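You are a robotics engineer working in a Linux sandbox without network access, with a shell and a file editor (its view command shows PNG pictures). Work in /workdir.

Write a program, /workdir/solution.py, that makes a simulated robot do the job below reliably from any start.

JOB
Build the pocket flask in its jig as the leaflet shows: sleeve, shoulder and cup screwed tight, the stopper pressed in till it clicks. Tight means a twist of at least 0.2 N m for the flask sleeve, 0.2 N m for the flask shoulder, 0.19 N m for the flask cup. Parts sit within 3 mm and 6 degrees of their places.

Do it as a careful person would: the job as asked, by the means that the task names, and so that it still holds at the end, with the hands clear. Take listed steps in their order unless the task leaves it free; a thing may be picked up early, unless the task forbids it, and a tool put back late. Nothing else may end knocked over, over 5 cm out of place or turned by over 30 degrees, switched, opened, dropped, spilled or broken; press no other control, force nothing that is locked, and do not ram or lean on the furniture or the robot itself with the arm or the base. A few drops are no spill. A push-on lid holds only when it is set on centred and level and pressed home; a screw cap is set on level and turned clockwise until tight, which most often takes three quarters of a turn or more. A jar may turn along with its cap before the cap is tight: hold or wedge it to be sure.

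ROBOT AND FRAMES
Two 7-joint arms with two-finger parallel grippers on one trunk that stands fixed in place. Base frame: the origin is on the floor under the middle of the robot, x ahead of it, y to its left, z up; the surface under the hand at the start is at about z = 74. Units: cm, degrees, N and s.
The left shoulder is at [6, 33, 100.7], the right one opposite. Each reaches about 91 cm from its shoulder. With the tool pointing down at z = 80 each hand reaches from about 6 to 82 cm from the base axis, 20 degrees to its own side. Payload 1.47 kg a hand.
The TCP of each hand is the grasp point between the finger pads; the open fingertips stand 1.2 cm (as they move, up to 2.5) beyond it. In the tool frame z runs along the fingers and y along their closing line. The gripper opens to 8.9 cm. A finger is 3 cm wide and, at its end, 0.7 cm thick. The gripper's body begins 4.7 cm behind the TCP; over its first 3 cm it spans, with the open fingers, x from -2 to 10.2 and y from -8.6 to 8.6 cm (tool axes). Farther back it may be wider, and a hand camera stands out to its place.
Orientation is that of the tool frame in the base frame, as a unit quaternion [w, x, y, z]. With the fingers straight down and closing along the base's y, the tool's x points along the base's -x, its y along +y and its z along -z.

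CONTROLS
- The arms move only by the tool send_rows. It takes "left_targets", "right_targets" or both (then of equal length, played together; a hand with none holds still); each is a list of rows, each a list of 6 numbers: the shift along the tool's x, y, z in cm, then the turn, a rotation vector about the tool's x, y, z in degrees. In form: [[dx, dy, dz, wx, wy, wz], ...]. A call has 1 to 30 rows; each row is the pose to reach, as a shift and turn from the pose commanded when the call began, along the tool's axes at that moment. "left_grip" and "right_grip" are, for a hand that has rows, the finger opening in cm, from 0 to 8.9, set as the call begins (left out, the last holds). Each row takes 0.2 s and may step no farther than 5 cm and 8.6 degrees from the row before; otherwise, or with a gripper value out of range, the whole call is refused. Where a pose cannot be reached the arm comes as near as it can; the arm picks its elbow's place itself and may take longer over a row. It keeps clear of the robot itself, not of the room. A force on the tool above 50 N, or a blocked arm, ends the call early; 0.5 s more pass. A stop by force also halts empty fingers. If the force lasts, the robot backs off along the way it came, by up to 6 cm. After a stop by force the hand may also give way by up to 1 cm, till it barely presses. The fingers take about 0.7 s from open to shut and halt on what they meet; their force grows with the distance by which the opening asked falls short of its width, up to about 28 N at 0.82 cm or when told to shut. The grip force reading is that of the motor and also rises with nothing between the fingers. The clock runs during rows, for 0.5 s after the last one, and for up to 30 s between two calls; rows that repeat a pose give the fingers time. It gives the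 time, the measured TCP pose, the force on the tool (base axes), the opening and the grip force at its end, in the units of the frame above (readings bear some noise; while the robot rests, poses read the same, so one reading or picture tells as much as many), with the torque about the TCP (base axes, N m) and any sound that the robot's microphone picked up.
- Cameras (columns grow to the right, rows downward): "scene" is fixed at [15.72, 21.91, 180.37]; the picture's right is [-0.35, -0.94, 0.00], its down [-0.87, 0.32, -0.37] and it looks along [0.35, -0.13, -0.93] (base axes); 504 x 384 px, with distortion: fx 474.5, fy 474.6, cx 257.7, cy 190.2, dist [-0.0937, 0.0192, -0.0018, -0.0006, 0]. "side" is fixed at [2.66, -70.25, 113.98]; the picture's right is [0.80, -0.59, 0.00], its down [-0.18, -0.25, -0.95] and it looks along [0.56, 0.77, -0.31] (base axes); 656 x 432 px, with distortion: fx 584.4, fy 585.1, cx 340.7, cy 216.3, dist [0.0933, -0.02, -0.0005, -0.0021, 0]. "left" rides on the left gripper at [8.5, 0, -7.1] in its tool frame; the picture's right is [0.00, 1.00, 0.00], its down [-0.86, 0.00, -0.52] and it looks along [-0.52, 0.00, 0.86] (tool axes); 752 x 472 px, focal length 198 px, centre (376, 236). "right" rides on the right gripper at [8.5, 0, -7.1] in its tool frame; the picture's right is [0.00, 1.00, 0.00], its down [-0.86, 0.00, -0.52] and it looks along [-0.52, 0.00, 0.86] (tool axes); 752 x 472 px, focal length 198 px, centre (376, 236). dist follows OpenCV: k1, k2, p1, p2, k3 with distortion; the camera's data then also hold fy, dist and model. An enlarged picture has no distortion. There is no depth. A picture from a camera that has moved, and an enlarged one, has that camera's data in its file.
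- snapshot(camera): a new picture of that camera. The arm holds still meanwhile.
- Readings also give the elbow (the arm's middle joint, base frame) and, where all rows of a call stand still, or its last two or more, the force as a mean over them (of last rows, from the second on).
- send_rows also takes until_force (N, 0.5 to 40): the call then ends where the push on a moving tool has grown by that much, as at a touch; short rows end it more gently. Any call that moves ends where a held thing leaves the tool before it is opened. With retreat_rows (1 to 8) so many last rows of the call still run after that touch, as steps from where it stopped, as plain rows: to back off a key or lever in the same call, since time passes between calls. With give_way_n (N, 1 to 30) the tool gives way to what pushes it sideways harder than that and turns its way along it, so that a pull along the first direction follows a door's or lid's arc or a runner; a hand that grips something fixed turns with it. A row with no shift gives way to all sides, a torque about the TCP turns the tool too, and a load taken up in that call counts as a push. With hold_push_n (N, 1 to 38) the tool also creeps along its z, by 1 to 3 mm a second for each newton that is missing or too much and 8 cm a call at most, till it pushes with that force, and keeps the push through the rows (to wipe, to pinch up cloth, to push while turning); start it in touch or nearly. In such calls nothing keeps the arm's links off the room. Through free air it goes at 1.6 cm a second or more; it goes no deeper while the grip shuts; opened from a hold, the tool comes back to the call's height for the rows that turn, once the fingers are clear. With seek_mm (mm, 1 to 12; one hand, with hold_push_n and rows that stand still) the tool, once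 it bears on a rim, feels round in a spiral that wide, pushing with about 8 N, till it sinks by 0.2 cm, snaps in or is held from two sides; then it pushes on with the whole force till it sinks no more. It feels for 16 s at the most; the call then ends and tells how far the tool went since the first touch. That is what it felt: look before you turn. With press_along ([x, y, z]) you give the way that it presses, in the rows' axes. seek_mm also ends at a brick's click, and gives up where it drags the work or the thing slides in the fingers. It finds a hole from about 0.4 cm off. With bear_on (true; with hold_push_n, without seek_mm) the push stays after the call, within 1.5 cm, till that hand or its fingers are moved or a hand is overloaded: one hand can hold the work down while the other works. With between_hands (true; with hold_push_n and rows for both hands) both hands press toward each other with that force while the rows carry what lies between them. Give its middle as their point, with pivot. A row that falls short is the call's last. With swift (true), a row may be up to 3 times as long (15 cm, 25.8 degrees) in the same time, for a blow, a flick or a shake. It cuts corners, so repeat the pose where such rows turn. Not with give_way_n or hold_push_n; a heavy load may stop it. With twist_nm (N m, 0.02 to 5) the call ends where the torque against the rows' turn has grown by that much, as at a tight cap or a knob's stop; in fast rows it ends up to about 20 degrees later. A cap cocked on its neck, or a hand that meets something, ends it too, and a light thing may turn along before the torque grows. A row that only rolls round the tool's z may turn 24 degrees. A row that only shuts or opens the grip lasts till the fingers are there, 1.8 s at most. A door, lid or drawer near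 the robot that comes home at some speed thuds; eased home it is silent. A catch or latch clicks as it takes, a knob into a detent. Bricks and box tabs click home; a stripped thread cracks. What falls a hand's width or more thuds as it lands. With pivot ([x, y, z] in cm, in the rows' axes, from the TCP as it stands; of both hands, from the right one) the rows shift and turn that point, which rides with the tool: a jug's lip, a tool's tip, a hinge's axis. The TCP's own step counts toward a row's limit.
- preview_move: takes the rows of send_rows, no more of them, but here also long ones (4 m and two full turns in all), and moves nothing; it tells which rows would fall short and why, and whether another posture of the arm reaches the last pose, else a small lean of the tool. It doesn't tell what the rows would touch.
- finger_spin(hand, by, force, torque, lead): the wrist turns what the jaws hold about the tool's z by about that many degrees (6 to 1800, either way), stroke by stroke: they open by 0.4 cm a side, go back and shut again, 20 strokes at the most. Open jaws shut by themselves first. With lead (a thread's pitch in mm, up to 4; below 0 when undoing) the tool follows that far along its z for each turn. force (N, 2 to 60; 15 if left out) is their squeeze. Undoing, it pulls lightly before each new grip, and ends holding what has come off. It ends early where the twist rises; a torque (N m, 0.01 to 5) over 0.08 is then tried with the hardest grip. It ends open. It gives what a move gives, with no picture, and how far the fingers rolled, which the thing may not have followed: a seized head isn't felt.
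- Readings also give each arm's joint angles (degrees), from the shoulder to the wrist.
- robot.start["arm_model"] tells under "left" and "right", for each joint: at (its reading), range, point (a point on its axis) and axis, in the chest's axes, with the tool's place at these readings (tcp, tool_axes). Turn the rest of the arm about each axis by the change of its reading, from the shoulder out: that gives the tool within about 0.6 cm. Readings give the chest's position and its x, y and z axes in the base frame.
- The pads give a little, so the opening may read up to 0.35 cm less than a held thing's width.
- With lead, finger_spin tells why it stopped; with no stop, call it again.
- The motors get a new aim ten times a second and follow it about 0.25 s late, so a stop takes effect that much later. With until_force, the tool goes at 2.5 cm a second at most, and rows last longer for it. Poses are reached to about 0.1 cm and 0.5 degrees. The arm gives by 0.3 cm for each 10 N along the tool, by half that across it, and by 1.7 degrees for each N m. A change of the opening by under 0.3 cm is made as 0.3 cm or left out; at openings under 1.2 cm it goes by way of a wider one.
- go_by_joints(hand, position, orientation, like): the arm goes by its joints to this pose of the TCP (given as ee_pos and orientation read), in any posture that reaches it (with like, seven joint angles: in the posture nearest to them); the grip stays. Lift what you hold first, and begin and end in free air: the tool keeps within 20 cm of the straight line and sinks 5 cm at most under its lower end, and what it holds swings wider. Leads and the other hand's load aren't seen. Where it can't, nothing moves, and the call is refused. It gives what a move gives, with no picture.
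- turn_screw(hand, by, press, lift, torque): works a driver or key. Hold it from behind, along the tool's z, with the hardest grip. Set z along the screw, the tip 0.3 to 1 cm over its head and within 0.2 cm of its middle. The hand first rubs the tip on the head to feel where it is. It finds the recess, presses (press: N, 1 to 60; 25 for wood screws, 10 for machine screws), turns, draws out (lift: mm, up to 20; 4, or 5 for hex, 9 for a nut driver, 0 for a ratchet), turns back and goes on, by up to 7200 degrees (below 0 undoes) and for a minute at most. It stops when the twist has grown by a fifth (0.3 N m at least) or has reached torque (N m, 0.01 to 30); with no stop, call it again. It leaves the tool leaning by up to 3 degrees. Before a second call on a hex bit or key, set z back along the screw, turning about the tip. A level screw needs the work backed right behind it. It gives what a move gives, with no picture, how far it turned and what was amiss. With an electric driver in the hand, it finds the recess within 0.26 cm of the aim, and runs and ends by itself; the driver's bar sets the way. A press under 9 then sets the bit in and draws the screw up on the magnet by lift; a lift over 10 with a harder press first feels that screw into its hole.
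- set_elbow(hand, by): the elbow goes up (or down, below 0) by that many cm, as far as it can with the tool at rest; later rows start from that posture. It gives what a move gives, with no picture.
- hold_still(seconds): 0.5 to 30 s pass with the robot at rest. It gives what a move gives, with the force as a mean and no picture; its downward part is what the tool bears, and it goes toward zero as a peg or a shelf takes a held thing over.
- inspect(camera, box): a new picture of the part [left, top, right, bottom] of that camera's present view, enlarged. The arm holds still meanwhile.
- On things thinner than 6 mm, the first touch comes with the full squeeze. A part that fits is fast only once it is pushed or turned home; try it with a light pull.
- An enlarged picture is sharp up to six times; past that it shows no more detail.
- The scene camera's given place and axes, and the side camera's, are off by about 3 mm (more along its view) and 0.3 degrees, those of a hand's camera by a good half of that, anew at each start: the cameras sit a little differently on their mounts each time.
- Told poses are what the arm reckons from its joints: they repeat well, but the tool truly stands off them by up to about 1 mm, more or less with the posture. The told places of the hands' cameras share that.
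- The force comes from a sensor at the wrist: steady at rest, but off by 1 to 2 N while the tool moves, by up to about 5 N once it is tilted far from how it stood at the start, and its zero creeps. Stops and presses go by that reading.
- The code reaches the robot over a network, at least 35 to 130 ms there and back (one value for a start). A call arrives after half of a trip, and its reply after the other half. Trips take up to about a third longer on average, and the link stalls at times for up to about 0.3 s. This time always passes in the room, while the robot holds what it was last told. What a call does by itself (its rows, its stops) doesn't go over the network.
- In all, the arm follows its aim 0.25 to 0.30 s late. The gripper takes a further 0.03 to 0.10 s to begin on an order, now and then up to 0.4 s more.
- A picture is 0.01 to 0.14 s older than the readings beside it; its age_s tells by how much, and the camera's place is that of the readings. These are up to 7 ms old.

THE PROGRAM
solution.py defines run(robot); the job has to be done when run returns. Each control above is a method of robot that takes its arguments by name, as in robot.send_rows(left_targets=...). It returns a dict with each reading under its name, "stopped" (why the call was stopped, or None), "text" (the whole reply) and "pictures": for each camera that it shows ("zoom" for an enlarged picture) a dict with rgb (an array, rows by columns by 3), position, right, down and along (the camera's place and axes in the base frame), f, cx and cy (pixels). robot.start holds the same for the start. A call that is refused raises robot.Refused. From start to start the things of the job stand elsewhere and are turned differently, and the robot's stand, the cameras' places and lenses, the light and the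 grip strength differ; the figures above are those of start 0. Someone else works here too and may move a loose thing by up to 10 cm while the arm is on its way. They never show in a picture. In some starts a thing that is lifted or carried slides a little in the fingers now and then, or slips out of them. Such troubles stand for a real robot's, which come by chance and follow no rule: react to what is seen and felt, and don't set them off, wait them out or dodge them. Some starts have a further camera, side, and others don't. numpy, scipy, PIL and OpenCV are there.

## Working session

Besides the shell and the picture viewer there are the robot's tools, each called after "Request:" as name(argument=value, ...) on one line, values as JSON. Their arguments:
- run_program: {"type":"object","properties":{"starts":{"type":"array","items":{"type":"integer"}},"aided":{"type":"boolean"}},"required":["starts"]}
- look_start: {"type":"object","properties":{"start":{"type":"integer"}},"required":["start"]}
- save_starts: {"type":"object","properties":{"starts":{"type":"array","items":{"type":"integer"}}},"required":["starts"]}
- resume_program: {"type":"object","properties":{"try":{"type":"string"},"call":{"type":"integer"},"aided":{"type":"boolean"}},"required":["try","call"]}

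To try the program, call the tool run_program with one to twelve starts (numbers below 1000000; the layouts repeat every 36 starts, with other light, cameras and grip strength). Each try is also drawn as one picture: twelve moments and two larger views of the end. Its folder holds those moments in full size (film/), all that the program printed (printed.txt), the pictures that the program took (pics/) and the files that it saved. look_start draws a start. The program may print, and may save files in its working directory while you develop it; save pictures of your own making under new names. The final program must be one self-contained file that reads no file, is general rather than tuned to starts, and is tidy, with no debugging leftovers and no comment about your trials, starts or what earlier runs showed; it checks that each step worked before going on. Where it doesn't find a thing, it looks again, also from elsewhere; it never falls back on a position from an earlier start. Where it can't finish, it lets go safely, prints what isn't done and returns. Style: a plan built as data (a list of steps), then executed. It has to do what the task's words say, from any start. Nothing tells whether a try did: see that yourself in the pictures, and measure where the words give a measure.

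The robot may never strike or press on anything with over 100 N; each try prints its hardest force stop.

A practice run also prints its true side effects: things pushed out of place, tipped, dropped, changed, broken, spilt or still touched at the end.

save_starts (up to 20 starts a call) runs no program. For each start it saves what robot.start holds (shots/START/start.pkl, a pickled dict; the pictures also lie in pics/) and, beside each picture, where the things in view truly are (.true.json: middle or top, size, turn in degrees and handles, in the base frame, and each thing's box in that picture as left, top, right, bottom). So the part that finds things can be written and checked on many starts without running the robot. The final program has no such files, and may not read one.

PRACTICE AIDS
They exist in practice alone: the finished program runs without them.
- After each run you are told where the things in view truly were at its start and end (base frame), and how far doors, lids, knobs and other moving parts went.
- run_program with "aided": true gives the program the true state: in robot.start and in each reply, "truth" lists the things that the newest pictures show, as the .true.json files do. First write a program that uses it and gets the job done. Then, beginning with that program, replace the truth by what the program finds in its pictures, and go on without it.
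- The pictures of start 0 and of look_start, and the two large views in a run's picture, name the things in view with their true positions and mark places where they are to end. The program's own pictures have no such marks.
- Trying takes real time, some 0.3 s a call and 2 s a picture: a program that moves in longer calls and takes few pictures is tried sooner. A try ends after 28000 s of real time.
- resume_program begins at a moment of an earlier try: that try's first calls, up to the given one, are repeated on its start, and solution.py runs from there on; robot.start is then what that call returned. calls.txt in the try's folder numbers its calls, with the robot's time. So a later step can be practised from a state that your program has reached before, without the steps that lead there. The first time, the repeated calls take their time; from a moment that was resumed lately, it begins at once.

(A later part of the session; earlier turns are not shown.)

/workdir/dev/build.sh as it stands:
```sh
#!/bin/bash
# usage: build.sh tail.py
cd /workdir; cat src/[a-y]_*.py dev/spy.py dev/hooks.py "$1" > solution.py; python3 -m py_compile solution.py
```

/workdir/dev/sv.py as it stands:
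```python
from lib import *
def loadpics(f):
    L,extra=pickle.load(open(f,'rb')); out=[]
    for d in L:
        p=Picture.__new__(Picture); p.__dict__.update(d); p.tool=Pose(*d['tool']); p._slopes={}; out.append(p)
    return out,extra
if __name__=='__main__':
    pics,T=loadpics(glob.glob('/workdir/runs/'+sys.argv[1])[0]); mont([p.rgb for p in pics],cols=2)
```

Request:
run_program(starts=[324,325,326,327,328,329,330,331,332,333,334,335], aided=false)

```text
start 324: the program ran to its end; ended at 854 s after 298 calls; force stops 0; side effects: none; picture: runs/042_start324/film.png
truly, at the start (base frame, cm): flask foot middle [37.0, 34.3, 75.6], turned 117.0 degrees; foot spring middle [69.8, 6.1, 74.8], turned 68.0 degrees; liner cushion middle [42.9, 25.9, 75.1], turned 94.0 degrees; slim glass liner middle [39.7, -7.7, 80.2], turned 60.0 degrees; spacer ring middle [40.5, 46.5, 74.6], turned 94.0 degrees; neck seal middle [66.1, -26.5, 74.4], turned -11.0 degrees; carrying ring middle [62.5, -15.5, 76.3], turned -90.0 degrees; inner beaker middle [49.5, -23.3, 75.3], turned 82.0 degrees; flask sleeve middle [59.3, 38.9, 76.9], turned -173.0 degrees; flask shoulder middle [53.8, -2.3, 76.0], turned 3.0 degrees; flask stopper middle [41.8, -18.6, 75.3], turned -74.0 degrees; flask cup middle [52.4, -10.5, 76.0], turned -106.0 degrees
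truly, at the end (base frame, cm): flask foot middle [56.5, 9.0, 76.8], turned 88.0 degrees; foot spring middle [56.5, 9.0, 77.6], turned 63.0 degrees; liner cushion middle [56.5, 9.0, 79.1], turned 92.0 degrees; slim glass liner middle [56.5, 9.0, 85.1], turned 56.0 degrees; spacer ring middle [56.5, 9.0, 89.3], turned 95.0 degrees; neck seal middle [56.5, 9.0, 91.2], turned -14.0 degrees; carrying ring middle [56.5, 8.0, 92.1], turned -92.0 degrees; inner beaker middle [56.6, 9.0, 94.7], turned 82.0 degrees; flask sleeve middle [56.5, 9.0, 84.1], turned 80.0 degrees; flask shoulder middle [56.5, 9.0, 92.0], turned -179.0 degrees; flask stopper middle [56.5, 9.0, 94.1], turned -77.0 degrees; flask cup middle [56.5, 9.0, 94.5], turned 72.0 degrees; test flask middle [64.5, -45.0, 83.9], turned -90.0 degrees; temperature probe middle [45.7, -41.4, 74.7], turned 0.0 degrees; temperature probe middle [49.7, -42.6, 74.7], turned 0.0 degrees; temperature probe middle [41.7, -42.6, 74.7], turned 0.0 degrees
flask foot: done
foot spring: done
liner cushion: done
glass liner: done
spacer ring: done
flask sleeve: done
neck seal: it sits askew
neck seal: done
flask shoulder: done
carrying ring: it sits askew
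carrying ring: done
flask stopper: done
inner beaker: done
flask cup: done
The flask is built.

start 325: the program ran to its end; ended at 1382 s after 477 calls; force stops 1, the hardest at 50 N; side effects: none; picture: runs/042_start325/film.png
truly, at the start (base frame, cm): flask foot middle [49.6, -11.4, 75.6], turned -8.0 degrees; foot spring middle [56.1, -28.3, 74.8], turned 163.0 degrees; liner cushion middle [51.7, 20.1, 75.1], turned -35.0 degrees; slim glass liner middle [61.1, 24.2, 80.2], turned -171.0 degrees; spacer ring middle [51.7, 42.7, 74.6], turned 50.0 degrees; neck seal middle [64.7, -3.4, 74.4], turned 57.0 degrees; carrying ring middle [72.5, -20.6, 76.3], turned -90.0 degrees; inner beaker middle [48.1, -28.0, 75.3], turned -140.0 degrees; flask sleeve middle [53.5, 5.2, 76.9], turned -175.0 degrees; flask shoulder middle [75.2, -1.2, 76.0], turned 68.0 degrees; flask stopper middle [77.6, 12.7, 75.3], turned 115.0 degrees; flask cup middle [64.9, -11.9, 76.0], turned 9.0 degrees
truly, at the end (base frame, cm): flask foot middle [66.5, 4.0, 76.8], turned -30.0 degrees; foot spring middle [66.5, 4.0, 77.6], turned 170.0 degrees; liner cushion middle [66.5, 4.0, 79.1], turned -36.0 degrees; slim glass liner middle [66.6, 4.0, 85.1], turned -170.0 degrees; spacer ring middle [66.6, 4.0, 89.3], turned 56.0 degrees; neck seal middle [66.5, 4.1, 91.2], turned 44.0 degrees; carrying ring middle [66.6, 3.0, 92.1], turned -89.0 degrees; inner beaker middle [66.5, 4.0, 94.7], turned -178.0 degrees; flask sleeve middle [66.5, 4.0, 84.1], turned -129.0 degrees; flask shoulder middle [66.5, 4.0, 92.0], turned 132.0 degrees; flask stopper middle [66.5, 4.0, 94.1], turned -120.0 degrees; flask cup middle [66.5, 4.0, 94.5], turned -169.0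 degrees; temperature probe middle [47.7, -46.4, 74.7], turned 0.0 degrees; temperature probe middle [51.7, -47.6, 74.7], turned 0.0 degrees; temperature probe middle [55.7, -46.4, 74.7], turned 0.0 degrees; temperature probe middle [59.7, -47.6, 74.7], turned 0.0 degrees
flask foot: done
foot spring: done
liner cushion: done
glass liner: done
spacer ring: done
flask sleeve: done
neck seal: it does not show between the fingers
neck seal: done
flask shoulder: stopped in row 5 (right hand): the held thing left the tool; the commanded pose is now the measured one
flask shoulder: stopped in row 6 (right hand): the held thing left the tool; the commanded pose is now the measured one
flask shoulder: done
carrying ring: done
flask stopper: done
inner beaker: done
flask cup: done
The flask is built.

start 326: the program ran to its end; ended at 1245 s after 451 calls; force stops 0; side effects: none; picture: runs/042_start326/film.png
truly, at the start (base frame, cm): flask foot middle [53.6, 4.6, 75.6], turned -120.0 degrees; foot spring middle [85.6, -33.7, 74.8], turned -165.0 degrees; liner cushion middle [52.4, 15.1, 75.1], turned 102.0 degrees; slim glass liner middle [50.5, -11.6, 80.2], turned 141.0 degrees; spacer ring middle [69.3, 3.7, 74.6], turned -99.0 degrees; neck seal middle [49.6, -16.6, 74.4], turned -168.0 degrees; carrying ring middle [72.5, -30.6, 76.3], turned -90.0 degrees; inner beaker middle [57.9, -18.6, 75.3], turned -9.0 degrees; flask sleeve middle [76.9, 21.1, 76.9], turned -33.0 degrees; flask shoulder middle [70.7, -15.0, 76.0], turned 35.0 degrees; flask stopper middle [51.9, -25.9, 75.3], turned -29.0 degrees; flask cup middle [62.8, -27.7, 76.0], turned 11.0 degrees
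truly, at the end (base frame, cm): flask foot middle [66.5, -6.0, 76.8], turned -92.0 degrees; foot spring middle [66.5, -6.0, 77.6], turned -97.0 degrees; liner cushion middle [66.5, -6.1, 79.1], turned 101.0 degrees; slim glass liner middle [66.6, -6.0, 85.1], turned 142.0 degrees; spacer ring middle [66.6, -6.0, 89.3], turned 7.0 degrees; neck seal middle [66.6, -6.0, 91.2], turned -162.0 degrees; carrying ring middle [66.5, -7.0, 92.1], turned -89.0 degrees; inner beaker middle [66.5, -6.0, 94.7], turned -10.0 degrees; flask sleeve middle [66.5, -6.0, 84.1], turned -132.0 degrees; flask shoulder middle [66.5, -6.0, 92.0], turned -147.0 degrees; flask stopper middle [66.5, -6.0, 94.1], turned -29.0 degrees; flask cup middle [66.5, -6.0, 94.5], turned -169.0 degrees; temperature probe middle [47.7, -56.4, 74.7], turned 0.0 degrees; temperature probe middle [51.7, -57.6, 74.7], turned 0.0 degrees; temperature probe middle [55.7, -56.4, 74.7], turned 0.0 degrees; temperature probe middle [59.7, -57.6, 74.7], turned 0.0 degrees
flask foot: done
foot spring: done
liner cushion: done
glass liner: done
spacer ring: done
flask sleeve: stopped in row 5 (left hand): the held thing left the tool; the commanded pose is now the measured one
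flask sleeve: done
neck seal: done
flask shoulder: done
carrying ring: stopped in row 6 (right hand): the held thing left the tool; the commanded pose is now the measured one
carrying ring: done
flask stopper: done
inner beaker: the inner beaker does not show where it was looked for
inner beaker: done
flask cup: done
The flask is built.

start 327: the program ran to its end; ended at 784 s after 280 calls; force stops 0; side effects: none; picture: runs/042_start327/film.png
truly, at the start (base frame, cm): flask foot middle [40.0, 16.2, 75.6], turned 71.0 degrees; foot spring middle [45.6, -36.6, 74.8], turned 47.0 degrees; liner cushion middle [38.1, 37.3, 75.1], turned 91.0 degrees; slim glass liner middle [59.2, 26.4, 80.2], turned -76.0 degrees; spacer ring middle [64.3, 9.0, 74.6], turned -17.0 degrees; neck seal middle [36.8, -18.3, 74.4], turned -48.0 degrees; carrying ring middle [57.5, -25.6, 76.3], turned -90.0 degrees; inner beaker middle [39.4, -10.4, 75.3], turned 53.0 degrees; flask sleeve middle [44.1, 28.5, 76.9], turned -7.0 degrees; flask shoulder middle [34.7, -27.7, 76.0], turned -88.0 degrees; flask stopper middle [46.5, -25.5, 75.3], turned -134.0 degrees; flask cup middle [48.8, -14.8, 76.0], turned 105.0 degrees; leaflet middle [82.1, 8.3, 87.3], turned -92.0 degrees; temperature probe middle [40.7, -51.4, 74.7], turned 0.0 degrees; test flask middle [59.5, -55.0, 83.9], turned -90.0 degrees; temperature probe middle [48.7, -51.4, 74.7], turned 0.0 degrees
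truly, at the end (base frame, cm): flask foot middle [51.5, -1.0, 76.8], turned 88.0 degrees; foot spring middle [51.4, -1.0, 77.6], turned 38.0 degrees; liner cushion middle [51.4, -1.0, 79.1], turned 87.0 degrees; slim glass liner middle [51.4, -1.0, 85.1], turned -77.0 degrees; spacer ring middle [51.5, -1.0, 89.3], turned -19.0 degrees; neck seal middle [51.4, -1.1, 91.2], turned -48.0 degrees; carrying ring middle [51.4, -2.1, 92.1], turned -89.0 degrees; inner beaker middle [51.5, -1.0, 94.7], turned 51.0 degrees; flask sleeve middle [51.5, -1.0, 84.1], turned 68.0 degrees; flask shoulder middle [51.5, -1.0, 92.0], turned 90.0 degrees; flask stopper middle [51.5, -1.0, 94.1], turned -136.0 degrees; flask cup middle [51.5, -1.0, 94.5], turned -77.0 degrees; test flask middle [59.5, -55.0, 83.9], turned -90.0 degrees; temperature probe middle [48.7, -51.4, 74.7], turned 0.0 degrees; temperature probe middle [40.7, -51.4, 74.7], turned 0.0 degrees; temperature probe middle [44.7, -52.6, 74.7], turned 0.0 degrees
flask foot: done
foot spring: done
liner cushion: done
glass liner: done
spacer ring: done
flask sleeve: done
neck seal: done
flask shoulder: done
carrying ring: done
flask stopper: done
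inner beaker: done
flask cup: done
The flask is built.

start 328: the program ran to its end; ended at 785 s after 277 calls; force stops 0; side effects: none; picture: runs/042_start328/film.png
truly, at the start (base frame, cm): flask foot middle [65.5, -5.7, 75.6], turned -163.0 degrees; foot spring middle [52.7, -36.4, 74.8], turned 87.0 degrees; liner cushion middle [49.6, 7.2, 75.1], turned 134.0 degrees; slim glass liner middle [44.0, 26.5, 80.2], turned 18.0 degrees; spacer ring middle [62.7, 37.9, 74.6], turned 41.0 degrees; neck seal middle [50.8, -16.2, 74.4], turned 69.0 degrees; carrying ring middle [57.5, -25.6, 76.3], turned -90.0 degrees; inner beaker middle [46.5, 17.0, 75.3], turned 136.0 degrees; flask sleeve middle [61.6, 22.7, 76.9], turned 128.0 degrees; flask shoulder middle [35.7, -6.3, 76.0], turned 149.0 degrees; flask stopper middle [43.1, -34.6, 75.3], turned -85.0 degrees; flask cup middle [47.4, -24.0, 76.0], turned 111.0 degrees; test flask middle [59.5, -55.0, 83.9], turned -90.0 degrees; temperature probe middle [40.7, -51.4, 74.7], turned 0.0 degrees; temperature probe middle [48.7, -51.4, 74.7], turned 0.0 degrees; temperature probe middle [44.7, -52.6, 74.7], turned 0.0 degrees
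truly, at the end (base frame, cm): flask foot middle [51.5, -1.0, 76.8], turned -149.0 degrees; foot spring middle [51.5, -1.0, 77.6], turned 93.0 degrees; liner cushion middle [51.5, -0.9, 79.1], turned 133.0 degrees; slim glass liner middle [51.5, -1.0, 85.1], turned 19.0 degrees; spacer ring middle [51.5, -1.0, 89.3], turned 41.0 degrees; neck seal middle [51.6, -0.9, 91.2], turned 75.0 degrees; carrying ring middle [51.5, -2.0, 92.1], turned -88.0 degrees; inner beaker middle [51.5, -0.9, 94.7], turned 139.0 degrees; flask sleeve middle [51.5, -1.0, 84.1], turned 100.0 degrees; flask shoulder middle [51.5, -1.0, 92.0], turned -30.0 degrees; flask stopper middle [51.5, -1.0, 94.1], turned -84.0 degrees; flask cup middle [51.5, -1.0, 94.5], turned -68.0 degrees; test flask middle [59.5, -55.0, 83.9], turned -90.0 degrees; temperature probe middle [48.7, -51.4, 74.7], turned 0.0 degrees; temperature probe middle [40.7, -51.4, 74.7], turned 0.0 degrees; temperature probe middle [44.7, -52.6, 74.7], turned 0.0 degrees
flask foot: done
foot spring: done
liner cushion: done
glass liner: done
spacer ring: done
flask sleeve: done
neck seal: done
flask shoulder: done
carrying ring: done
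flask stopper: done
inner beaker: done
flask cup: done
The flask is built.

start 329: the program ran to its end; ended at 960 s after 345 calls; force stops 0; side effects: none; picture: runs/042_start329/film.png
truly, at the start (base frame, cm): flask foot middle [54.0, -9.8, 75.6], turned -118.0 degrees; foot spring middle [43.2, 0.8, 74.8], turned -127.0 degrees; liner cushion middle [68.8, 9.2, 75.1], turned -134.0 degrees; slim glass liner middle [66.0, -3.0, 80.2], turned 99.0 degrees; spacer ring middle [43.6, 25.5, 74.6], turned 97.0 degrees; neck seal middle [69.9, -18.4, 74.4], turned 30.0 degrees; carrying ring middle [62.5, -20.6, 76.3], turned -90.0 degrees; inner beaker middle [44.7, -30.6, 75.3], turned 13.0 degrees; flask sleeve middle [42.8, 13.5, 76.9], turned -46.0 degrees; flask shoulder middle [41.2, -11.4, 76.0], turned -97.0 degrees; flask stopper middle [55.6, 17.2, 75.3], turned 172.0 degrees; flask cup middle [65.1, -32.4, 76.0], turned -132.0 degrees; temperature probe middle [45.7, -46.4, 74.7], turned 0.0 degrees; temperature probe middle [37.7, -46.4, 74.7], turned 0.0 degrees
truly, at the end (base frame, cm): flask foot middle [56.5, 4.0, 76.8], turned -91.0 degrees; foot spring middle [56.5, 4.0, 77.6], turned -126.0 degrees; liner cushion middle [56.4, 4.0, 79.1], turned -136.0 degrees; slim glass liner middle [56.4, 4.0, 85.1], turned 96.0 degrees; spacer ring middle [56.4, 4.0, 89.3], turned 96.0 degrees; neck seal middle [56.4, 4.0, 91.2], turned 33.0 degrees; carrying ring middle [56.5, 2.9, 92.1], turned -91.0 degrees; inner beaker middle [56.4, 4.0, 94.7], turned 12.0 degrees; flask sleeve middle [56.5, 4.0, 84.1], turned 80.0 degrees; flask shoulder middle [56.5, 4.0, 92.0], turned 82.0 degrees; flask stopper middle [56.5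, 4.0, 94.1], turned 170.0 degrees; flask cup middle [56.5, 4.0, 94.5], turned 46.0 degrees; temperature probe middle [45.7, -46.4, 74.7], turned 0.0 degrees; test flask middle [64.5, -50.0, 83.9], turned -90.0 degrees; temperature probe middle [53.7, -46.4, 74.7], turned 0.0 degrees; temperature probe middle [49.7, -47.6, 74.7], turned 0.0 degrees
flask foot: done
foot spring: done
liner cushion: done
glass liner: done
spacer ring: the spacer ring does not show where it was looked for
spacer ring: done
flask sleeve: done
neck seal: done
flask shoulder: done
carrying ring: done
flask stopper: done
inner beaker: done
flask cup: done
The flask is built.

start 330: the program ran to its end; ended at 1608 s after 652 calls; force stops 0; side effects: none; picture: runs/042_start330/film.png
truly, at the start (base frame, cm): flask foot middle [45.5, 16.5, 75.6], turned 132.0 degrees; foot spring middle [70.8, 19.7, 74.8], turned 154.0 degrees; liner cushion middle [56.1, 36.9, 75.1], turned -100.0 degrees; slim glass liner middle [60.4, 50.5, 80.2], turned -172.0 degrees; spacer ring middle [73.4, 10.1, 74.6], turned 62.0 degrees; neck seal middle [47.5, -8.3, 74.4], turned 72.0 degrees; carrying ring middle [67.5, -10.6, 76.3], turned -90.0 degrees; inner beaker middle [47.9, -19.4, 75.3], turned 37.0 degrees; flask sleeve middle [70.7, 38.7, 76.9], turned -8.0 degrees; flask shoulder middle [60.6, 3.2, 76.0], turned 121.0 degrees; flask stopper middle [49.3, 6.1, 75.3], turned 98.0 degrees; flask cup middle [59.2, -23.7, 76.0], turned 170.0 degrees; temperature probe middle [42.7, -36.4, 74.7], turned 0.0 degrees; temperature probe middle [50.7, -36.4, 74.7], turned 0.0 degrees; temperature probe middle [46.7, -37.6, 74.7], turned 0.0 degrees; temperature probe middle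 [54.7, -37.6, 74.7], turned 0.0 degrees
truly, at the end (base frame, cm): flask foot middle [61.5, 14.0, 76.8], turned 150.0 degrees; foot spring middle [61.5, 14.0, 77.6], turned 149.0 degrees; liner cushion middle [61.5, 14.0, 79.1], turned -100.0 degrees; slim glass liner middle [61.5, 14.0, 85.1], turned -171.0 degrees; spacer ring middle [61.5, 14.0, 89.3], turned 62.0 degrees; neck seal middle [61.5, 14.0, 91.2], turned 25.0 degrees; carrying ring middle [61.5, 13.0, 92.1], turned -89.0 degrees; inner beaker middle [62.7, 6.2, 76.3], turned -87.0 degrees; flask sleeve middle [61.5, 14.0, 84.1], turned -118.0 degrees; flask shoulder middle [61.5, 14.0, 92.0], turned -118.0 degrees; flask stopper middle [61.5, 14.0, 94.1], turned 97.0 degrees; flask cup middle [59.2, -23.7, 76.0], turned 170.0 degrees; temperature probe middle [42.7, -36.4, 74.7], turned 0.0 degrees; temperature probe middle [50.7, -36.4, 74.7], turned 0.0 degrees; temperature probe middle [46.7, -37.6, 74.7], turned 0.0 degrees; temperature probe middle [54.7, -37.6, 74.7], turned 0.0 degrees
flask foot: done
foot spring: done
liner cushion: done
glass liner: done
spacer ring: done
flask sleeve: the flask sleeve does not show where it was looked for
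flask sleeve: done
neck seal: it sits askew
neck seal: done
flask shoulder: done
carrying ring: done
flask stopper: done
inner beaker: stopped in row 8 (right hand): the held thing left the tool; the commanded pose is now the measured one
inner beaker: it cannot be stood up
inner beaker: it cannot be stood up
inner beaker: it cannot be stood up
inner beaker: it cannot be stood up
inner beaker: it cannot be stood up
inner beaker: it cannot be stood up
inner beaker: it cannot be stood up
inner beaker: it cannot be stood up
inner beaker: it cannot be stood up
Not done: inner beaker, flask cup

start 331: the program ran to its end; ended at 823 s after 286 calls; force stops 0; side effects: none; picture: runs/042_start331/film.png
truly, at the start (base frame, cm): flask foot middle [68.0, 24.0, 75.6], turned -84.0 degrees; foot spring middle [42.2, -6.8, 74.8], turned -61.0 degrees; liner cushion middle [45.5, 20.4, 75.1], turned 13.0 degrees; slim glass liner middle [53.0, -5.0, 80.2], turned 84.0 degrees; spacer ring middle [42.3, 35.1, 74.6], turned 137.0 degrees; neck seal middle [51.9, -15.5, 74.4], turned -79.0 degrees; carrying ring middle [62.5, -10.6, 76.3], turned -90.0 degrees; inner beaker middle [39.2, -15.7, 75.3], turned 127.0 degrees; flask sleeve middle [59.9, 45.9, 76.9], turned 95.0 degrees; flask shoulder middle [66.7, 14.5, 76.0], turned 78.0 degrees; flask stopper middle [75.0, -11.2, 75.3], turned -92.0 degrees; flask cup middle [50.2, -24.6, 76.0], turned 169.0 degrees; temperature probe middle [45.7, -36.4, 74.7], turned 0.0 degrees; temperature probe middle [37.7, -36.4, 74.7], turned 0.0 degrees; temperature probe middle [53.7, -36.4, 74.7], turned 0.0 degrees; temperature probe middle [41.7, -37.6, 74.7], turned 0.0 degrees
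truly, at the end (base frame, cm): flask foot middle [56.5, 14.0, 76.8], turned -92.0 degrees; foot spring middle [56.5, 13.9, 77.6], turned -63.0 degrees; liner cushion middle [56.5, 13.9, 79.1], turned 8.0 degrees; slim glass liner middle [56.5, 13.9, 85.1], turned 83.0 degrees; spacer ring middle [56.5, 13.9, 89.3], turned 136.0 degrees; neck seal middle [56.5, 13.9, 91.2], turned -99.0 degrees; carrying ring middle [56.5, 13.0, 92.1], turned -88.0 degrees; inner beaker middle [56.4, 14.0, 94.7], turned 38.0 degrees; flask sleeve middle [56.5, 14.0, 84.1], turned 97.0 degrees; flask shoulder middle [56.5, 14.0, 92.0], turned -103.0 degrees; flask stopper middle [56.5, 14.0, 94.1], turned -93.0 degrees; flask cup middle [56.5, 14.0, 94.5], turned 118.0 degrees; test flask middle [64.5, -40.0, 83.9], turned -90.0 degrees; temperature probe middle [45.7, -36.4, 74.7], turned 0.0 degrees; temperature probe middle [49.7, -37.6, 74.7], turned 0.0 degrees; temperature probe middle [41.7, -37.6, 74.7], turned 0.0 degrees
flask foot: done
foot spring: done
liner cushion: done
glass liner: done
spacer ring: done
flask sleeve: done
neck seal: done
flask shoulder: done
carrying ring: done
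flask stopper: done
inner beaker: done
flask cup: done
The flask is built.

start 332: the program ran to its end; ended at 907 s after 317 calls; force stops 0; side effects: none; picture: runs/042_start332/film.png
truly, at the start (base frame, cm): flask foot middle [52.5, 16.5, 75.6], turned -98.0 degrees; foot spring middle [45.6, -0.3, 74.8], turned 170.0 degrees; liner cushion middle [43.3, 49.5, 75.1], turned -162.0 degrees; slim glass liner middle [73.7, 10.4, 80.2], turned -24.0 degrees; spacer ring middle [61.2, 56.4, 74.6], turned 48.0 degrees; neck seal middle [64.8, 5.5, 74.4], turned -102.0 degrees; carrying ring middle [67.5, -10.6, 76.3], turned -90.0 degrees; inner beaker middle [57.4, -12.8, 75.3], turned -142.0 degrees; flask sleeve middle [59.8, 38.1, 76.9], turned 168.0 degrees; flask shoulder middle [79.0, -17.6, 76.0], turned -9.0 degrees; flask stopper middle [45.5, 16.3, 75.3], turned 31.0 degrees; flask cup middle [54.0, -3.9, 76.0], turned 65.0 degrees; temperature probe middle [42.7, -36.4, 74.7], turned 0.0 degrees; temperature probe middle [50.7, -36.4, 74.7], turned 0.0 degrees; temperature probe middle [46.7, -37.6, 74.7], turned 0.0 degrees; temperature probe middle [54.7, -37.6, 74.7], turned 0.0 degrees
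truly, at the end (base frame, cm): flask foot middle [61.5, 14.0, 76.8], turned -90.0 degrees; foot spring middle [61.4, 14.0, 77.6], turned 122.0 degrees; liner cushion middle [61.4, 14.0, 79.1], turned -163.0 degrees; slim glass liner middle [61.4, 13.9, 85.1], turned -20.0 degrees; spacer ring middle [61.5, 14.0, 89.3], turned 48.0 degrees; neck seal middle [61.5, 14.0, 91.2], turned -99.0 degrees; carrying ring middle [61.5, 12.9, 92.1], turned -88.0 degrees; inner beaker middle [61.4, 13.9, 94.7], turned 168.0 degrees; flask sleeve middle [61.5, 14.0, 84.1], turned 111.0 degrees; flask shoulder middle [61.5, 14.0, 92.0], turned 172.0 degrees; flask stopper middle [61.5, 14.0, 94.1], turned 31.0 degrees; flask cup middle [61.5, 14.0, 94.5], turned -174.0 degrees; temperature probe middle [42.7, -36.4, 74.7], turned 0.0 degrees; temperature probe middle [50.7, -36.4, 74.7], turned 0.0 degrees; temperature probe middle [46.7, -37.6, 74.7], turned 0.0 degrees; temperature probe middle [54.7, -37.6, 74.7], turned 0.0 degrees
flask foot: done
foot spring: done
liner cushion: done
glass liner: done
spacer ring: done
flask sleeve: done
neck seal: it sits askew
neck seal: it sits askew
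neck seal: done
flask shoulder: done
carrying ring: done
flask stopper: done
inner beaker: done
flask cup: done
The flask is built.

start 333: the program ran to its end; ended at 893 s after 315 calls; force stops 0; side effects: none; picture: runs/042_start333/film.png
truly, at the start (base frame, cm): flask foot middle [50.1, 14.9, 75.6], turned 10.0 degrees; foot spring middle [38.2, -3.2, 74.8], turned 94.0 degrees; liner cushion middle [72.6, 9.0, 75.1], turned -88.0 degrees; slim glass liner middle [54.6, 29.3, 80.2], turned 107.0 degrees; spacer ring middle [58.3, 40.3, 74.6], turned 16.0 degrees; neck seal middle [43.8, -1.0, 74.4], turned -179.0 degrees; carrying ring middle [62.5, -20.6, 76.3], turned -90.0 degrees; inner beaker middle [52.6, -7.7, 75.3], turned -97.0 degrees; flask sleeve middle [42.7, 31.2, 76.9], turned 88.0 degrees; flask shoulder middle [64.3, -4.1, 76.0], turned 73.0 degrees; flask stopper middle [45.1, -12.2, 75.3], turned -94.0 degrees; flask cup middle [39.5, 9.4, 76.0], turned 125.0 degrees; temperature probe middle [45.7, -46.4, 74.7], turned 0.0 degrees; temperature probe middle [37.7, -46.4, 74.7], turned 0.0 degrees; temperature probe middle [41.7, -47.6, 74.7], turned 0.0 degrees; temperature probe middle [53.7, -46.4, 74.7], turned 0.0 degrees
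truly, at the end (base frame, cm): flask foot middle [56.5, 4.0, 76.8], turned 30.0 degrees; foot spring middle [56.4, 4.1, 77.6], turned 99.0 degrees; liner cushion middle [56.4, 4.0, 79.1], turned -87.0 degrees; slim glass liner middle [56.5, 4.0, 85.1], turned 109.0 degrees; spacer ring middle [56.5, 4.0, 89.3], turned 19.0 degrees; neck seal middle [56.5, 4.0, 91.2], turned -176.0 degrees; carrying ring middle [56.5, 3.0, 92.1], turned -86.0 degrees; inner beaker middle [56.4, 4.0, 94.7], turned -97.0 degrees; flask sleeve middle [56.5, 4.0, 84.1], turned 90.0 degrees; flask shoulder middle [56.5, 4.0, 92.0], turned -107.0 degrees; flask stopper middle [56.5, 4.0, 94.1], turned -93.0 degrees; flask cup middle [56.5, 4.0, 94.5], turned -54.0 degrees; temperature probe middle [45.7, -46.4, 74.7], turned 0.0 degrees; test flask middle [64.5, -50.0, 83.9], turned -90.0 degrees; temperature probe middle [53.7, -46.4, 74.7], turned 0.0 degrees; temperature probe middle [49.7, -47.6, 74.7], turned 0.0 degrees
flask foot: done
foot spring: done
liner cushion: done
glass liner: done
spacer ring: done
flask sleeve: done
neck seal: it sits askew
neck seal: done
flask shoulder: the flask shoulder does not show where it was looked for
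flask shoulder: done
carrying ring: done
flask stopper: done
inner beaker: done
flask cup: done
The flask is built.

start 334: the program ran to its end; ended at 800 s after 280 calls; force stops 0; side effects: none; picture: runs/042_start334/film.png
truly, at the start (base frame, cm): flask foot middle [46.4, 20.8, 75.6], turned -144.0 degrees; foot spring middle [37.2, 7.6, 74.8], turned 115.0 degrees; liner cushion middle [56.7, 23.6, 75.1], turned -125.0 degrees; slim glass liner middle [68.0, 17.3, 80.2], turned 24.0 degrees; spacer ring middle [58.3, 45.2, 74.6], turned 146.0 degrees; neck seal middle [66.2, 4.0, 74.4], turned 159.0 degrees; carrying ring middle [62.5, -10.6, 76.3], turned -90.0 degrees; inner beaker middle [51.6, -16.7, 75.3], turned -135.0 degrees; flask sleeve middle [43.3, 48.0, 76.9], turned -58.0 degrees; flask shoulder middle [53.9, 2.2, 76.0], turned -166.0 degrees; flask stopper middle [43.6, 4.3, 75.3], turned -83.0 degrees; flask cup middle [46.0, 11.1, 76.0], turned -176.0 degrees; test flask middle [64.5, -40.0, 83.9], turned -90.0 degrees; temperature probe middle [53.7, -36.4, 74.7], turned 0.0 degrees; temperature probe middle [45.7, -36.4, 74.7], turned 0.0 degrees; temperature probe middle [49.7, -37.6, 74.7], turned 0.0 degrees
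truly, at the end (base frame, cm): flask foot middle [56.5, 14.0, 76.8], turned -152.0 degrees; foot spring middle [56.5, 14.0, 77.6], turned 108.0 degrees; liner cushion middle [56.5, 14.0, 79.1], turned -126.0 degrees; slim glass liner middle [56.5, 14.0, 85.1], turned 23.0 degrees; spacer ring middle [56.5, 14.0, 89.3], turned 144.0 degrees; neck seal middle [56.5, 14.0, 91.2], turned 159.0 degrees; carrying ring middle [56.5, 13.0, 92.1], turned -89.0 degrees; inner beaker middle [56.5, 14.0, 94.7], turned 174.0 degrees; flask sleeve middle [56.5, 14.0, 84.1], turned -62.0 degrees; flask shoulder middle [56.5, 14.0, 92.0], turned 12.0 degrees; flask stopper middle [56.5, 14.0, 94.1], turned -133.0 degrees; flask cup middle [56.5, 14.0, 94.5], turned 4.0 degrees; test flask middle [64.5, -40.0, 83.9], turned -90.0 degrees; temperature probe middle [45.7, -36.4, 74.7], turned 0.0 degrees; temperature probe middle [49.7, -37.6, 74.7], turned 0.0 degrees; temperature probe middle [41.7, -37.6, 74.7], turned 0.0 degrees
flask foot: done
foot spring: done
liner cushion: done
glass liner: done
spacer ring: done
flask sleeve: done
neck seal: done
flask shoulder: done
carrying ring: done
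flask stopper: done
inner beaker: done
flask cup: done
The flask is built.

start 335: the program ran to its end; ended at 869 s after 289 calls; force stops 0; side effects: none; picture: runs/042_start335/film.png
truly, at the start (base frame, cm): flask foot middle [52.4, -4.6, 75.6], turned -175.0 degrees; foot spring middle [65.5, 7.6, 74.8], turned -127.0 degrees; liner cushion middle [41.0, 23.2, 75.1], turned 21.0 degrees; slim glass liner middle [64.5, -10.5, 80.2], turned -30.0 degrees; spacer ring middle [39.8, 5.2, 74.6], turned -85.0 degrees; neck seal middle [33.8, 15.2, 74.4], turned 128.0 degrees; carrying ring middle [57.5, -20.6, 76.3], turned -90.0 degrees; inner beaker middle [31.3, -17.7, 75.3], turned 36.0 degrees; flask sleeve middle [46.9, 34.5, 76.9], turned -36.0 degrees; flask shoulder middle [38.8, -9.0, 76.0], turned -80.0 degrees; flask stopper middle [58.6, -27.9, 75.3], turned -83.0 degrees; flask cup middle [40.7, -22.8, 76.0], turned 160.0 degrees; test flask middle [59.5, -50.0, 83.9], turned -90.0 degrees; temperature probe middle [48.7, -46.4, 74.7], turned 0.0 degrees; temperature probe middle [40.7, -46.4, 74.7], turned 0.0 degrees; temperature probe middle [44.7, -47.6, 74.7], turned 0.0 degrees
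truly, at the end (base frame, cm): flask foot middle [51.5, 4.0, 76.8], turned -150.0 degrees; foot spring middle [51.4, 4.0, 77.6], turned -123.0 degrees; liner cushion middle [51.4, 4.0, 79.1], turned 21.0 degrees; slim glass liner middle [51.4, 4.0, 85.1], turned -30.0 degrees; spacer ring middle [51.5, 4.0, 89.3], turned -87.0 degrees; neck seal middle [51.4, 4.0, 91.2], turned 125.0 degrees; carrying ring middle [51.5, 3.0, 92.1], turned -87.0 degrees; inner beaker middle [51.4, 4.0, 94.7], turned 37.0 degrees; flask sleeve middle [51.5, 4.0, 84.1], turned 90.0 degrees; flask shoulder middle [51.5, 4.0, 92.0], turned 101.0 degrees; flask stopper middle [51.5, 4.0, 94.1], turned -82.0 degrees; flask cup middle [51.5, 4.0, 94.5], turned -20.0 degrees; test flask middle [59.5, -50.0, 83.9], turned -90.0 degrees; temperature probe middle [48.7, -46.4, 74.7], turned 0.0 degrees; temperature probe middle [40.7, -46.4, 74.7], turned 0.0 degrees; temperature probe middle [44.7, -47.6, 74.7], turned 0.0 degrees
flask foot: done
foot spring: done
liner cushion: done
glass liner: done
spacer ring: done
flask sleeve: done
neck seal: it sits askew
neck seal: done
flask shoulder: done
carrying ring: done
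flask stopper: done
inner beaker: done
flask cup: done
The flask is built.
```

```bash
cd /workdir; cp solution.py dev/solution_042.py; cp -r src dev/src_042; ls runs/042_start330 runs/042_start330/film; ls runs/042_start330/pics | wc -l; grep -vE "s (send_rows|inspect|snapshot|go_by_joints|finger_spin)$" runs/042_start325/calls.txt | head; head -5 runs/042_start325/calls.txt; cat runs/042_start325/printed.txt | head -30
```

```text
runs/042_start330:
calls.txt
film
film.png
pics
printed.txt
solution.py

runs/042_start330/film:
00_0s.png
01_44s.png
02_100s.png
03_166s.png
04_232s.png
05_334s.png
06_436s.png
07_654s.png
08_961s.png
09_1198s.png
10_1403s.png
11_1608s.png
416
1 2.0 s go_by_joints
2 3.9 s go_by_joints
3 10.5 s send_rows
4 12.3 s send_rows
5 14.4 s send_rows
flask foot: done
foot spring: done
liner cushion: done
glass liner: done
spacer ring: done
flask sleeve: done
neck seal: it does not show between the fingers
neck seal: done
flask shoulder: stopped in row 5 (right hand): the held thing left the tool; the commanded pose is now the measured one
flask shoulder: stopped in row 6 (right hand): the held thing left the tool; the commanded pose is now the measured one
flask shoulder: done
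carrying ring: done
flask stopper: done
inner beaker: done
flask cup: done
The flask is built.
```

View /workdir/runs/042_start330/film.png

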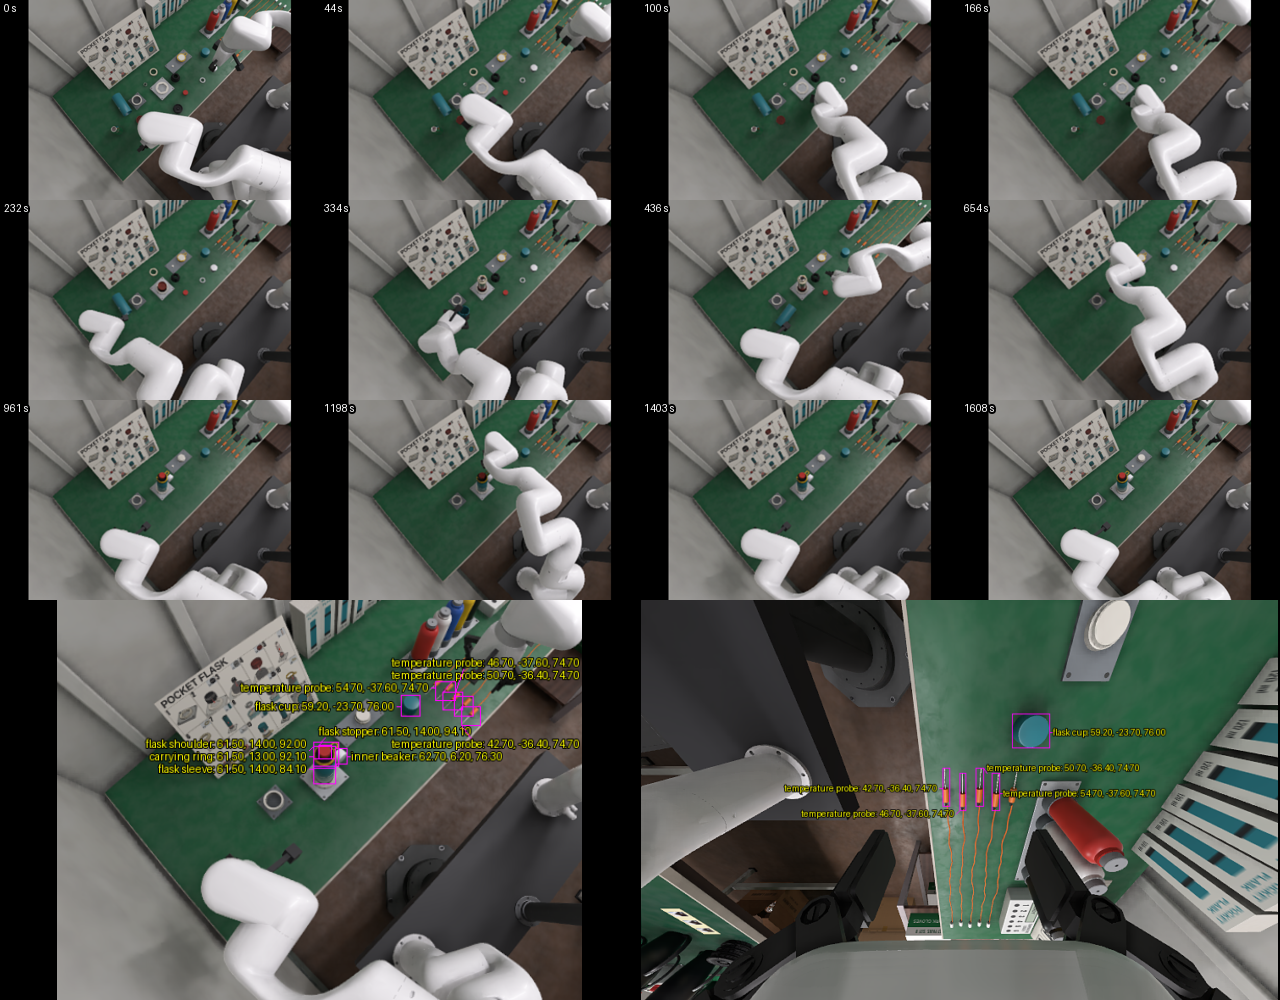

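```bash
cd /workdir && dev/build.sh dev/e8.py && ls dev && cat dev/m3.py | head -40 && cat dev/e12.py
```

```text
a1.py
a2.py
a3.py
a4.py
base0.py
build.sh
c1.py
cal.py
cal2.py
col.py
e1.py
e10.py
e11.py
e12.py
e13.py
e14.py
e15.py
e2.py
e3.py
e4.py
e5.py
e6.py
e7.py
e8.py
e9.py
ed.py
el.py
ends.py
err.py
final.sh
fit0.py
fit1.py
g1.py
g2.py
hooks.py
j1.py
kin.py
l1.py
l2.py
lib.py
m1.py
m11.py
m12.py
m2.png
m2.py
m29.py
m3.py
mock.py
mock_extra.py
mont.py
notes.py
ov.py
p1.py
pa.py
prof.py
r1.py
r16.py
r2.py
r3.py
r4.py
r5.py
res.py
res2.py
rz.py
s1.py
s2.py
s3.py
s4.py
s5.py
sk.py
sk2.py
sl.py
solution_042.py
spy.py
src_042
sv.py
t1.py
t2.py
t3.py
t4.py
t5.py
t6.py
t7.py
t8.py
t9.py
tr.py
tr2.py
v1.py
v10.py
v11.py
v12.py
v13.py
v2.py
v3.py
v4.py
v5.py
v6.py
v7.py
v8.py
v9.py
ws.py
x1.py
x2.py
x3.py
x4.py
x5.py
x6.py
zz.py
from sv import *
import re
for d in sys.argv[1:]:
    L=open(d+'/log.txt').read().split('\n'); S_=[l for l in L if l.startswith('SURVEY')]; F=sorted(glob.glob(d+'/survey*.pkl'),key=lambda f:int(re.findall(r'survey(\d+)',f)[0]))
    seen=set(); out=[]
    for l,f in list(zip(S_,F))[1:]:
        J=np.r_[[float(v) for v in re.findall(r'[-\d.]+',l.split(']')[0])],74]; st=[s for s in PLAN if s.part.name in l][0]; S=st.part
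        pics,T=loadpics(f); n=int(re.findall(r'survey(\d+)',f)[0])
        w=[x for x in L if 'WHERE' in x and int(re.findall(r'\[(\d+) ',x)[0])>n]
        if not w: continue
        t=np.array(eval(re.findall(r'\[[-\d., ]+\]',w[0])[0])); tilt=w[0].split()[-1]
        if (S,tuple(t.round())) in seen or t[2]<70: continue
        seen.add((S,tuple(t.round())))
        known={JIG:Pose(J),**{s.part:Pose(J+s.seat*Z) for s in PLAN[:PLAN.index(st)]}}
        bs=read_bench(pics,known,S); e=[np.hypot(*(S.middle(b.things[S])-t)[:2]) for b in bs]
        out.append('%s t%s #%d %.1f'%(S.name.split()[-1],tilt,np.argmin(e),min(e)))
    print(d[-3:],' | '.join(out),flush=True)
_read=read_bench
def read_bench(pics,known,wanted):
    keep('survey%03d'%_spy[0].n,pics,dict(_spy[0].truth)); bs=_read(pics,known,wanted); b=bs[0]; J=b.things[JIG].p
    log('SURVEY',J[:2],'wall %.1f rack %.1f leaflet %.1f'%(b.wall-J[1],b.rack-J[1],b.leaflet-J[0]),wanted.name,*[wanted.middle(x.things[wanted]).round(1) for x in bs])
    log('   ',*['%s%s%s'%(S.name.split()[-1][:5],S.middle(p).round(1),'' if p.axis[2]>.7 else p.axis.round(1)) for S,p in b.things.items() if S in PARTS and S not in known])
    return bs
_run=run
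def run(robot):
    _spy[0]=Spy(robot); _run(_spy[0]); log('END')
# practice only: lets parts go on the way, to exercise the recovery
_S=dict(rng=None,due=None,done=set(),b=None)
_pick=Builder.pick
def pick(s,way):
    _pick(s,way); part=way.step.part; _S['b']=s
    if _S['rng'] is None: _S['rng']=np.random.default_rng(int(abs(s.robot.start['left_ee_pos'][0])*1000)+7)
    r=_S['rng']; _S['due']=None
    if part not in _S['done'] and not way.step.fallen:
        _S['done'].add(part)
        if r.random()<(.25 if part.long else .45): _S['due']=r.uniform(.2,3.2)
Builder.pick=pick
_send=Arm.send
def send(a,poses,grip=None,**o):
    s=_S['b']
    if _S['due'] is None or s.holder is not a or grip is not None or 'hold_push_n' in o or o.get('until_force',5)!=5:
        _S['due']=None
        return _send(a,poses,grip,**o)
    k=int(_S['due']/.2)
    if k>=len(poses)-2: _S['due']=max(_S['due']-.2*len(poses),0); return _send(a,poses,grip,**o)
    _S['due']=None; w=a.opening; step=s.load
    if k>2: _send(a,poses[:k-2],None,**o)
    k=max(k-2,0); _send(a,poses[k:k+4],step.width+1.0); s.note('SLIP',step.part.name,(a.pose@s.grasp).p.round(1))
    _send(a,[a.aim]*4,w if step.soft else step.width-.9)
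    if step.soft: return _send(a,poses[k+4:] or poses[-1:],None,**o)
    return 'injected: the held thing left the tool'
Arm.send=send
_recover=Builder.recover
def recover(s,step):
    try: _recover(s,step)
    finally:
        t=s.robot.truth.get(step.part.name if step.part is not LINER else 'slim glass liner')
        if t: s.note('WHERE',step.part.name,t['centre'],'tilt',t['tilt'])
Builder.recover=recover
```

Request:
run_program(starts=[325,330], aided=true)

```text
start 325: the program ran to its end; ended at 1976 s after 715 calls; force stops 0; side effects: none; picture: runs/043_start325/film.png
truly, at the start (base frame, cm): flask foot middle [49.6, -11.4, 75.6], turned -8.0 degrees; foot spring middle [56.1, -28.3, 74.8], turned 163.0 degrees; liner cushion middle [51.7, 20.1, 75.1], turned -35.0 degrees; slim glass liner middle [61.1, 24.2, 80.2], turned -171.0 degrees; spacer ring middle [51.7, 42.7, 74.6], turned 50.0 degrees; neck seal middle [64.7, -3.4, 74.4], turned 57.0 degrees; carrying ring middle [72.5, -20.6, 76.3], turned -90.0 degrees; inner beaker middle [48.1, -28.0, 75.3], turned -140.0 degrees; flask sleeve middle [53.5, 5.2, 76.9], turned -175.0 degrees; flask shoulder middle [75.2, -1.2, 76.0], turned 68.0 degrees; flask stopper middle [77.6, 12.7, 75.3], turned 115.0 degrees; flask cup middle [64.9, -11.9, 76.0], turned 9.0 degrees
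truly, at the end (base frame, cm): flask foot middle [66.5, 3.9, 76.8], turned -30.0 degrees; foot spring middle [67.4, 3.1, 78.0], turned -165.0 degrees; liner cushion middle [51.7, 20.1, 75.1], turned -35.0 degrees; slim glass liner middle [61.1, 24.2, 80.2], turned -171.0 degrees; spacer ring middle [51.7, 42.7, 74.6], turned 50.0 degrees; neck seal middle [64.7, -3.4, 74.4], turned 57.0 degrees; carrying ring middle [72.5, -20.6, 76.3], turned -90.0 degrees; inner beaker middle [60.6, -30.0, 75.3], turned -141.0 degrees; flask sleeve middle [53.5, 5.2, 76.9], turned -175.0 degrees; flask shoulder middle [75.2, -1.2, 76.0], turned 68.0 degrees; flask stopper middle [77.6, 12.7, 75.3], turned 115.0 degrees; flask cup middle [64.9, -11.9, 76.0], turned 9.0 degrees; temperature probe middle [47.7, -46.4, 74.7], turned 0.0 degrees; temperature probe middle [51.7, -47.6, 74.7], turned 0.0 degrees; temperature probe middle [55.7, -46.4, 74.7], turned 0.0 degrees; temperature probe middle [59.7, -47.6, 74.7], turned 0.0 degrees
flask foot: done
foot spring: it does not show on the jig
foot spring: the foot spring does not show where it was looked for
foot spring: the foot spring does not show where it was looked for
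foot spring: the foot spring does not show where it was looked for
foot spring: the foot spring does not show where it was looked for
foot spring: the foot spring does not show where it was looked for
foot spring: the foot spring does not show where it was looked for
foot spring: the foot spring does not show where it was looked for
foot spring: the foot spring does not show where it was looked for
foot spring: the foot spring does not show where it was looked for
Not done: foot spring, liner cushion, glass liner, spacer ring, flask sleeve, neck seal, flask shoulder, carrying ring, flask stopper, inner beaker, flask cup

start 330: the program ran to its end; ended at 998 s after 371 calls; force stops 0; side effects: none; picture: runs/043_start330/film.png
truly, at the start (base frame, cm): flask foot middle [45.5, 16.5, 75.6], turned 132.0 degrees; foot spring middle [70.8, 19.7, 74.8], turned 154.0 degrees; liner cushion middle [56.1, 36.9, 75.1], turned -100.0 degrees; slim glass liner middle [60.4, 50.5, 80.2], turned -172.0 degrees; spacer ring middle [73.4, 10.1, 74.6], turned 62.0 degrees; neck seal middle [47.5, -8.3, 74.4], turned 72.0 degrees; carrying ring middle [67.5, -10.6, 76.3], turned -90.0 degrees; inner beaker middle [47.9, -19.4, 75.3], turned 37.0 degrees; flask sleeve middle [70.7, 38.7, 76.9], turned -8.0 degrees; flask shoulder middle [60.6, 3.2, 76.0], turned 121.0 degrees; flask stopper middle [49.3, 6.1, 75.3], turned 98.0 degrees; flask cup middle [59.2, -23.7, 76.0], turned 170.0 degrees; temperature probe middle [42.7, -36.4, 74.7], turned 0.0 degrees; temperature probe middle [50.7, -36.4, 74.7], turned 0.0 degrees; temperature probe middle [46.7, -37.6, 74.7], turned 0.0 degrees; temperature probe middle [54.7, -37.6, 74.7], turned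 0.0 degrees
truly, at the end (base frame, cm): flask foot middle [61.5, 14.0, 76.8], turned 150.0 degrees; foot spring middle [61.5, 13.9, 77.6], turned 148.0 degrees; liner cushion middle [61.5, 13.9, 79.1], turned -102.0 degrees; slim glass liner middle [61.6, 13.9, 85.1], turned -171.0 degrees; spacer ring middle [61.5, 13.9, 89.3], turned 63.0 degrees; neck seal middle [61.6, 13.9, 91.2], turned 26.0 degrees; carrying ring middle [61.5, 12.9, 92.1], turned -86.0 degrees; inner beaker middle [61.4, 14.0, 94.7], turned -31.0 degrees; flask sleeve middle [61.5, 14.0, 84.1], turned 100.0 degrees; flask shoulder middle [61.5, 14.0, 92.0], turned -118.0 degrees; flask stopper middle [61.5, 14.0, 94.1], turned 99.0 degrees; flask cup middle [61.5, 14.0, 94.5], turned 94.0 degrees; temperature probe middle [42.7, -36.4, 74.7], turned 0.0 degrees; temperature probe middle [50.7, -36.4, 74.7], turned 0.0 degrees; temperature probe middle [46.7, -37.6, 74.7], turned 0.0 degrees; temperature probe middle [54.7, -37.6, 74.7], turned 0.0 degrees
flask foot: done
foot spring: done
liner cushion: done
glass liner: done
spacer ring: done
flask sleeve: the flask sleeve does not show where it was looked for
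flask sleeve: done
neck seal: it sits askew
neck seal: done
flask shoulder: done
carrying ring: done
flask stopper: done
inner beaker: done
flask cup: done
The flask is built.
```

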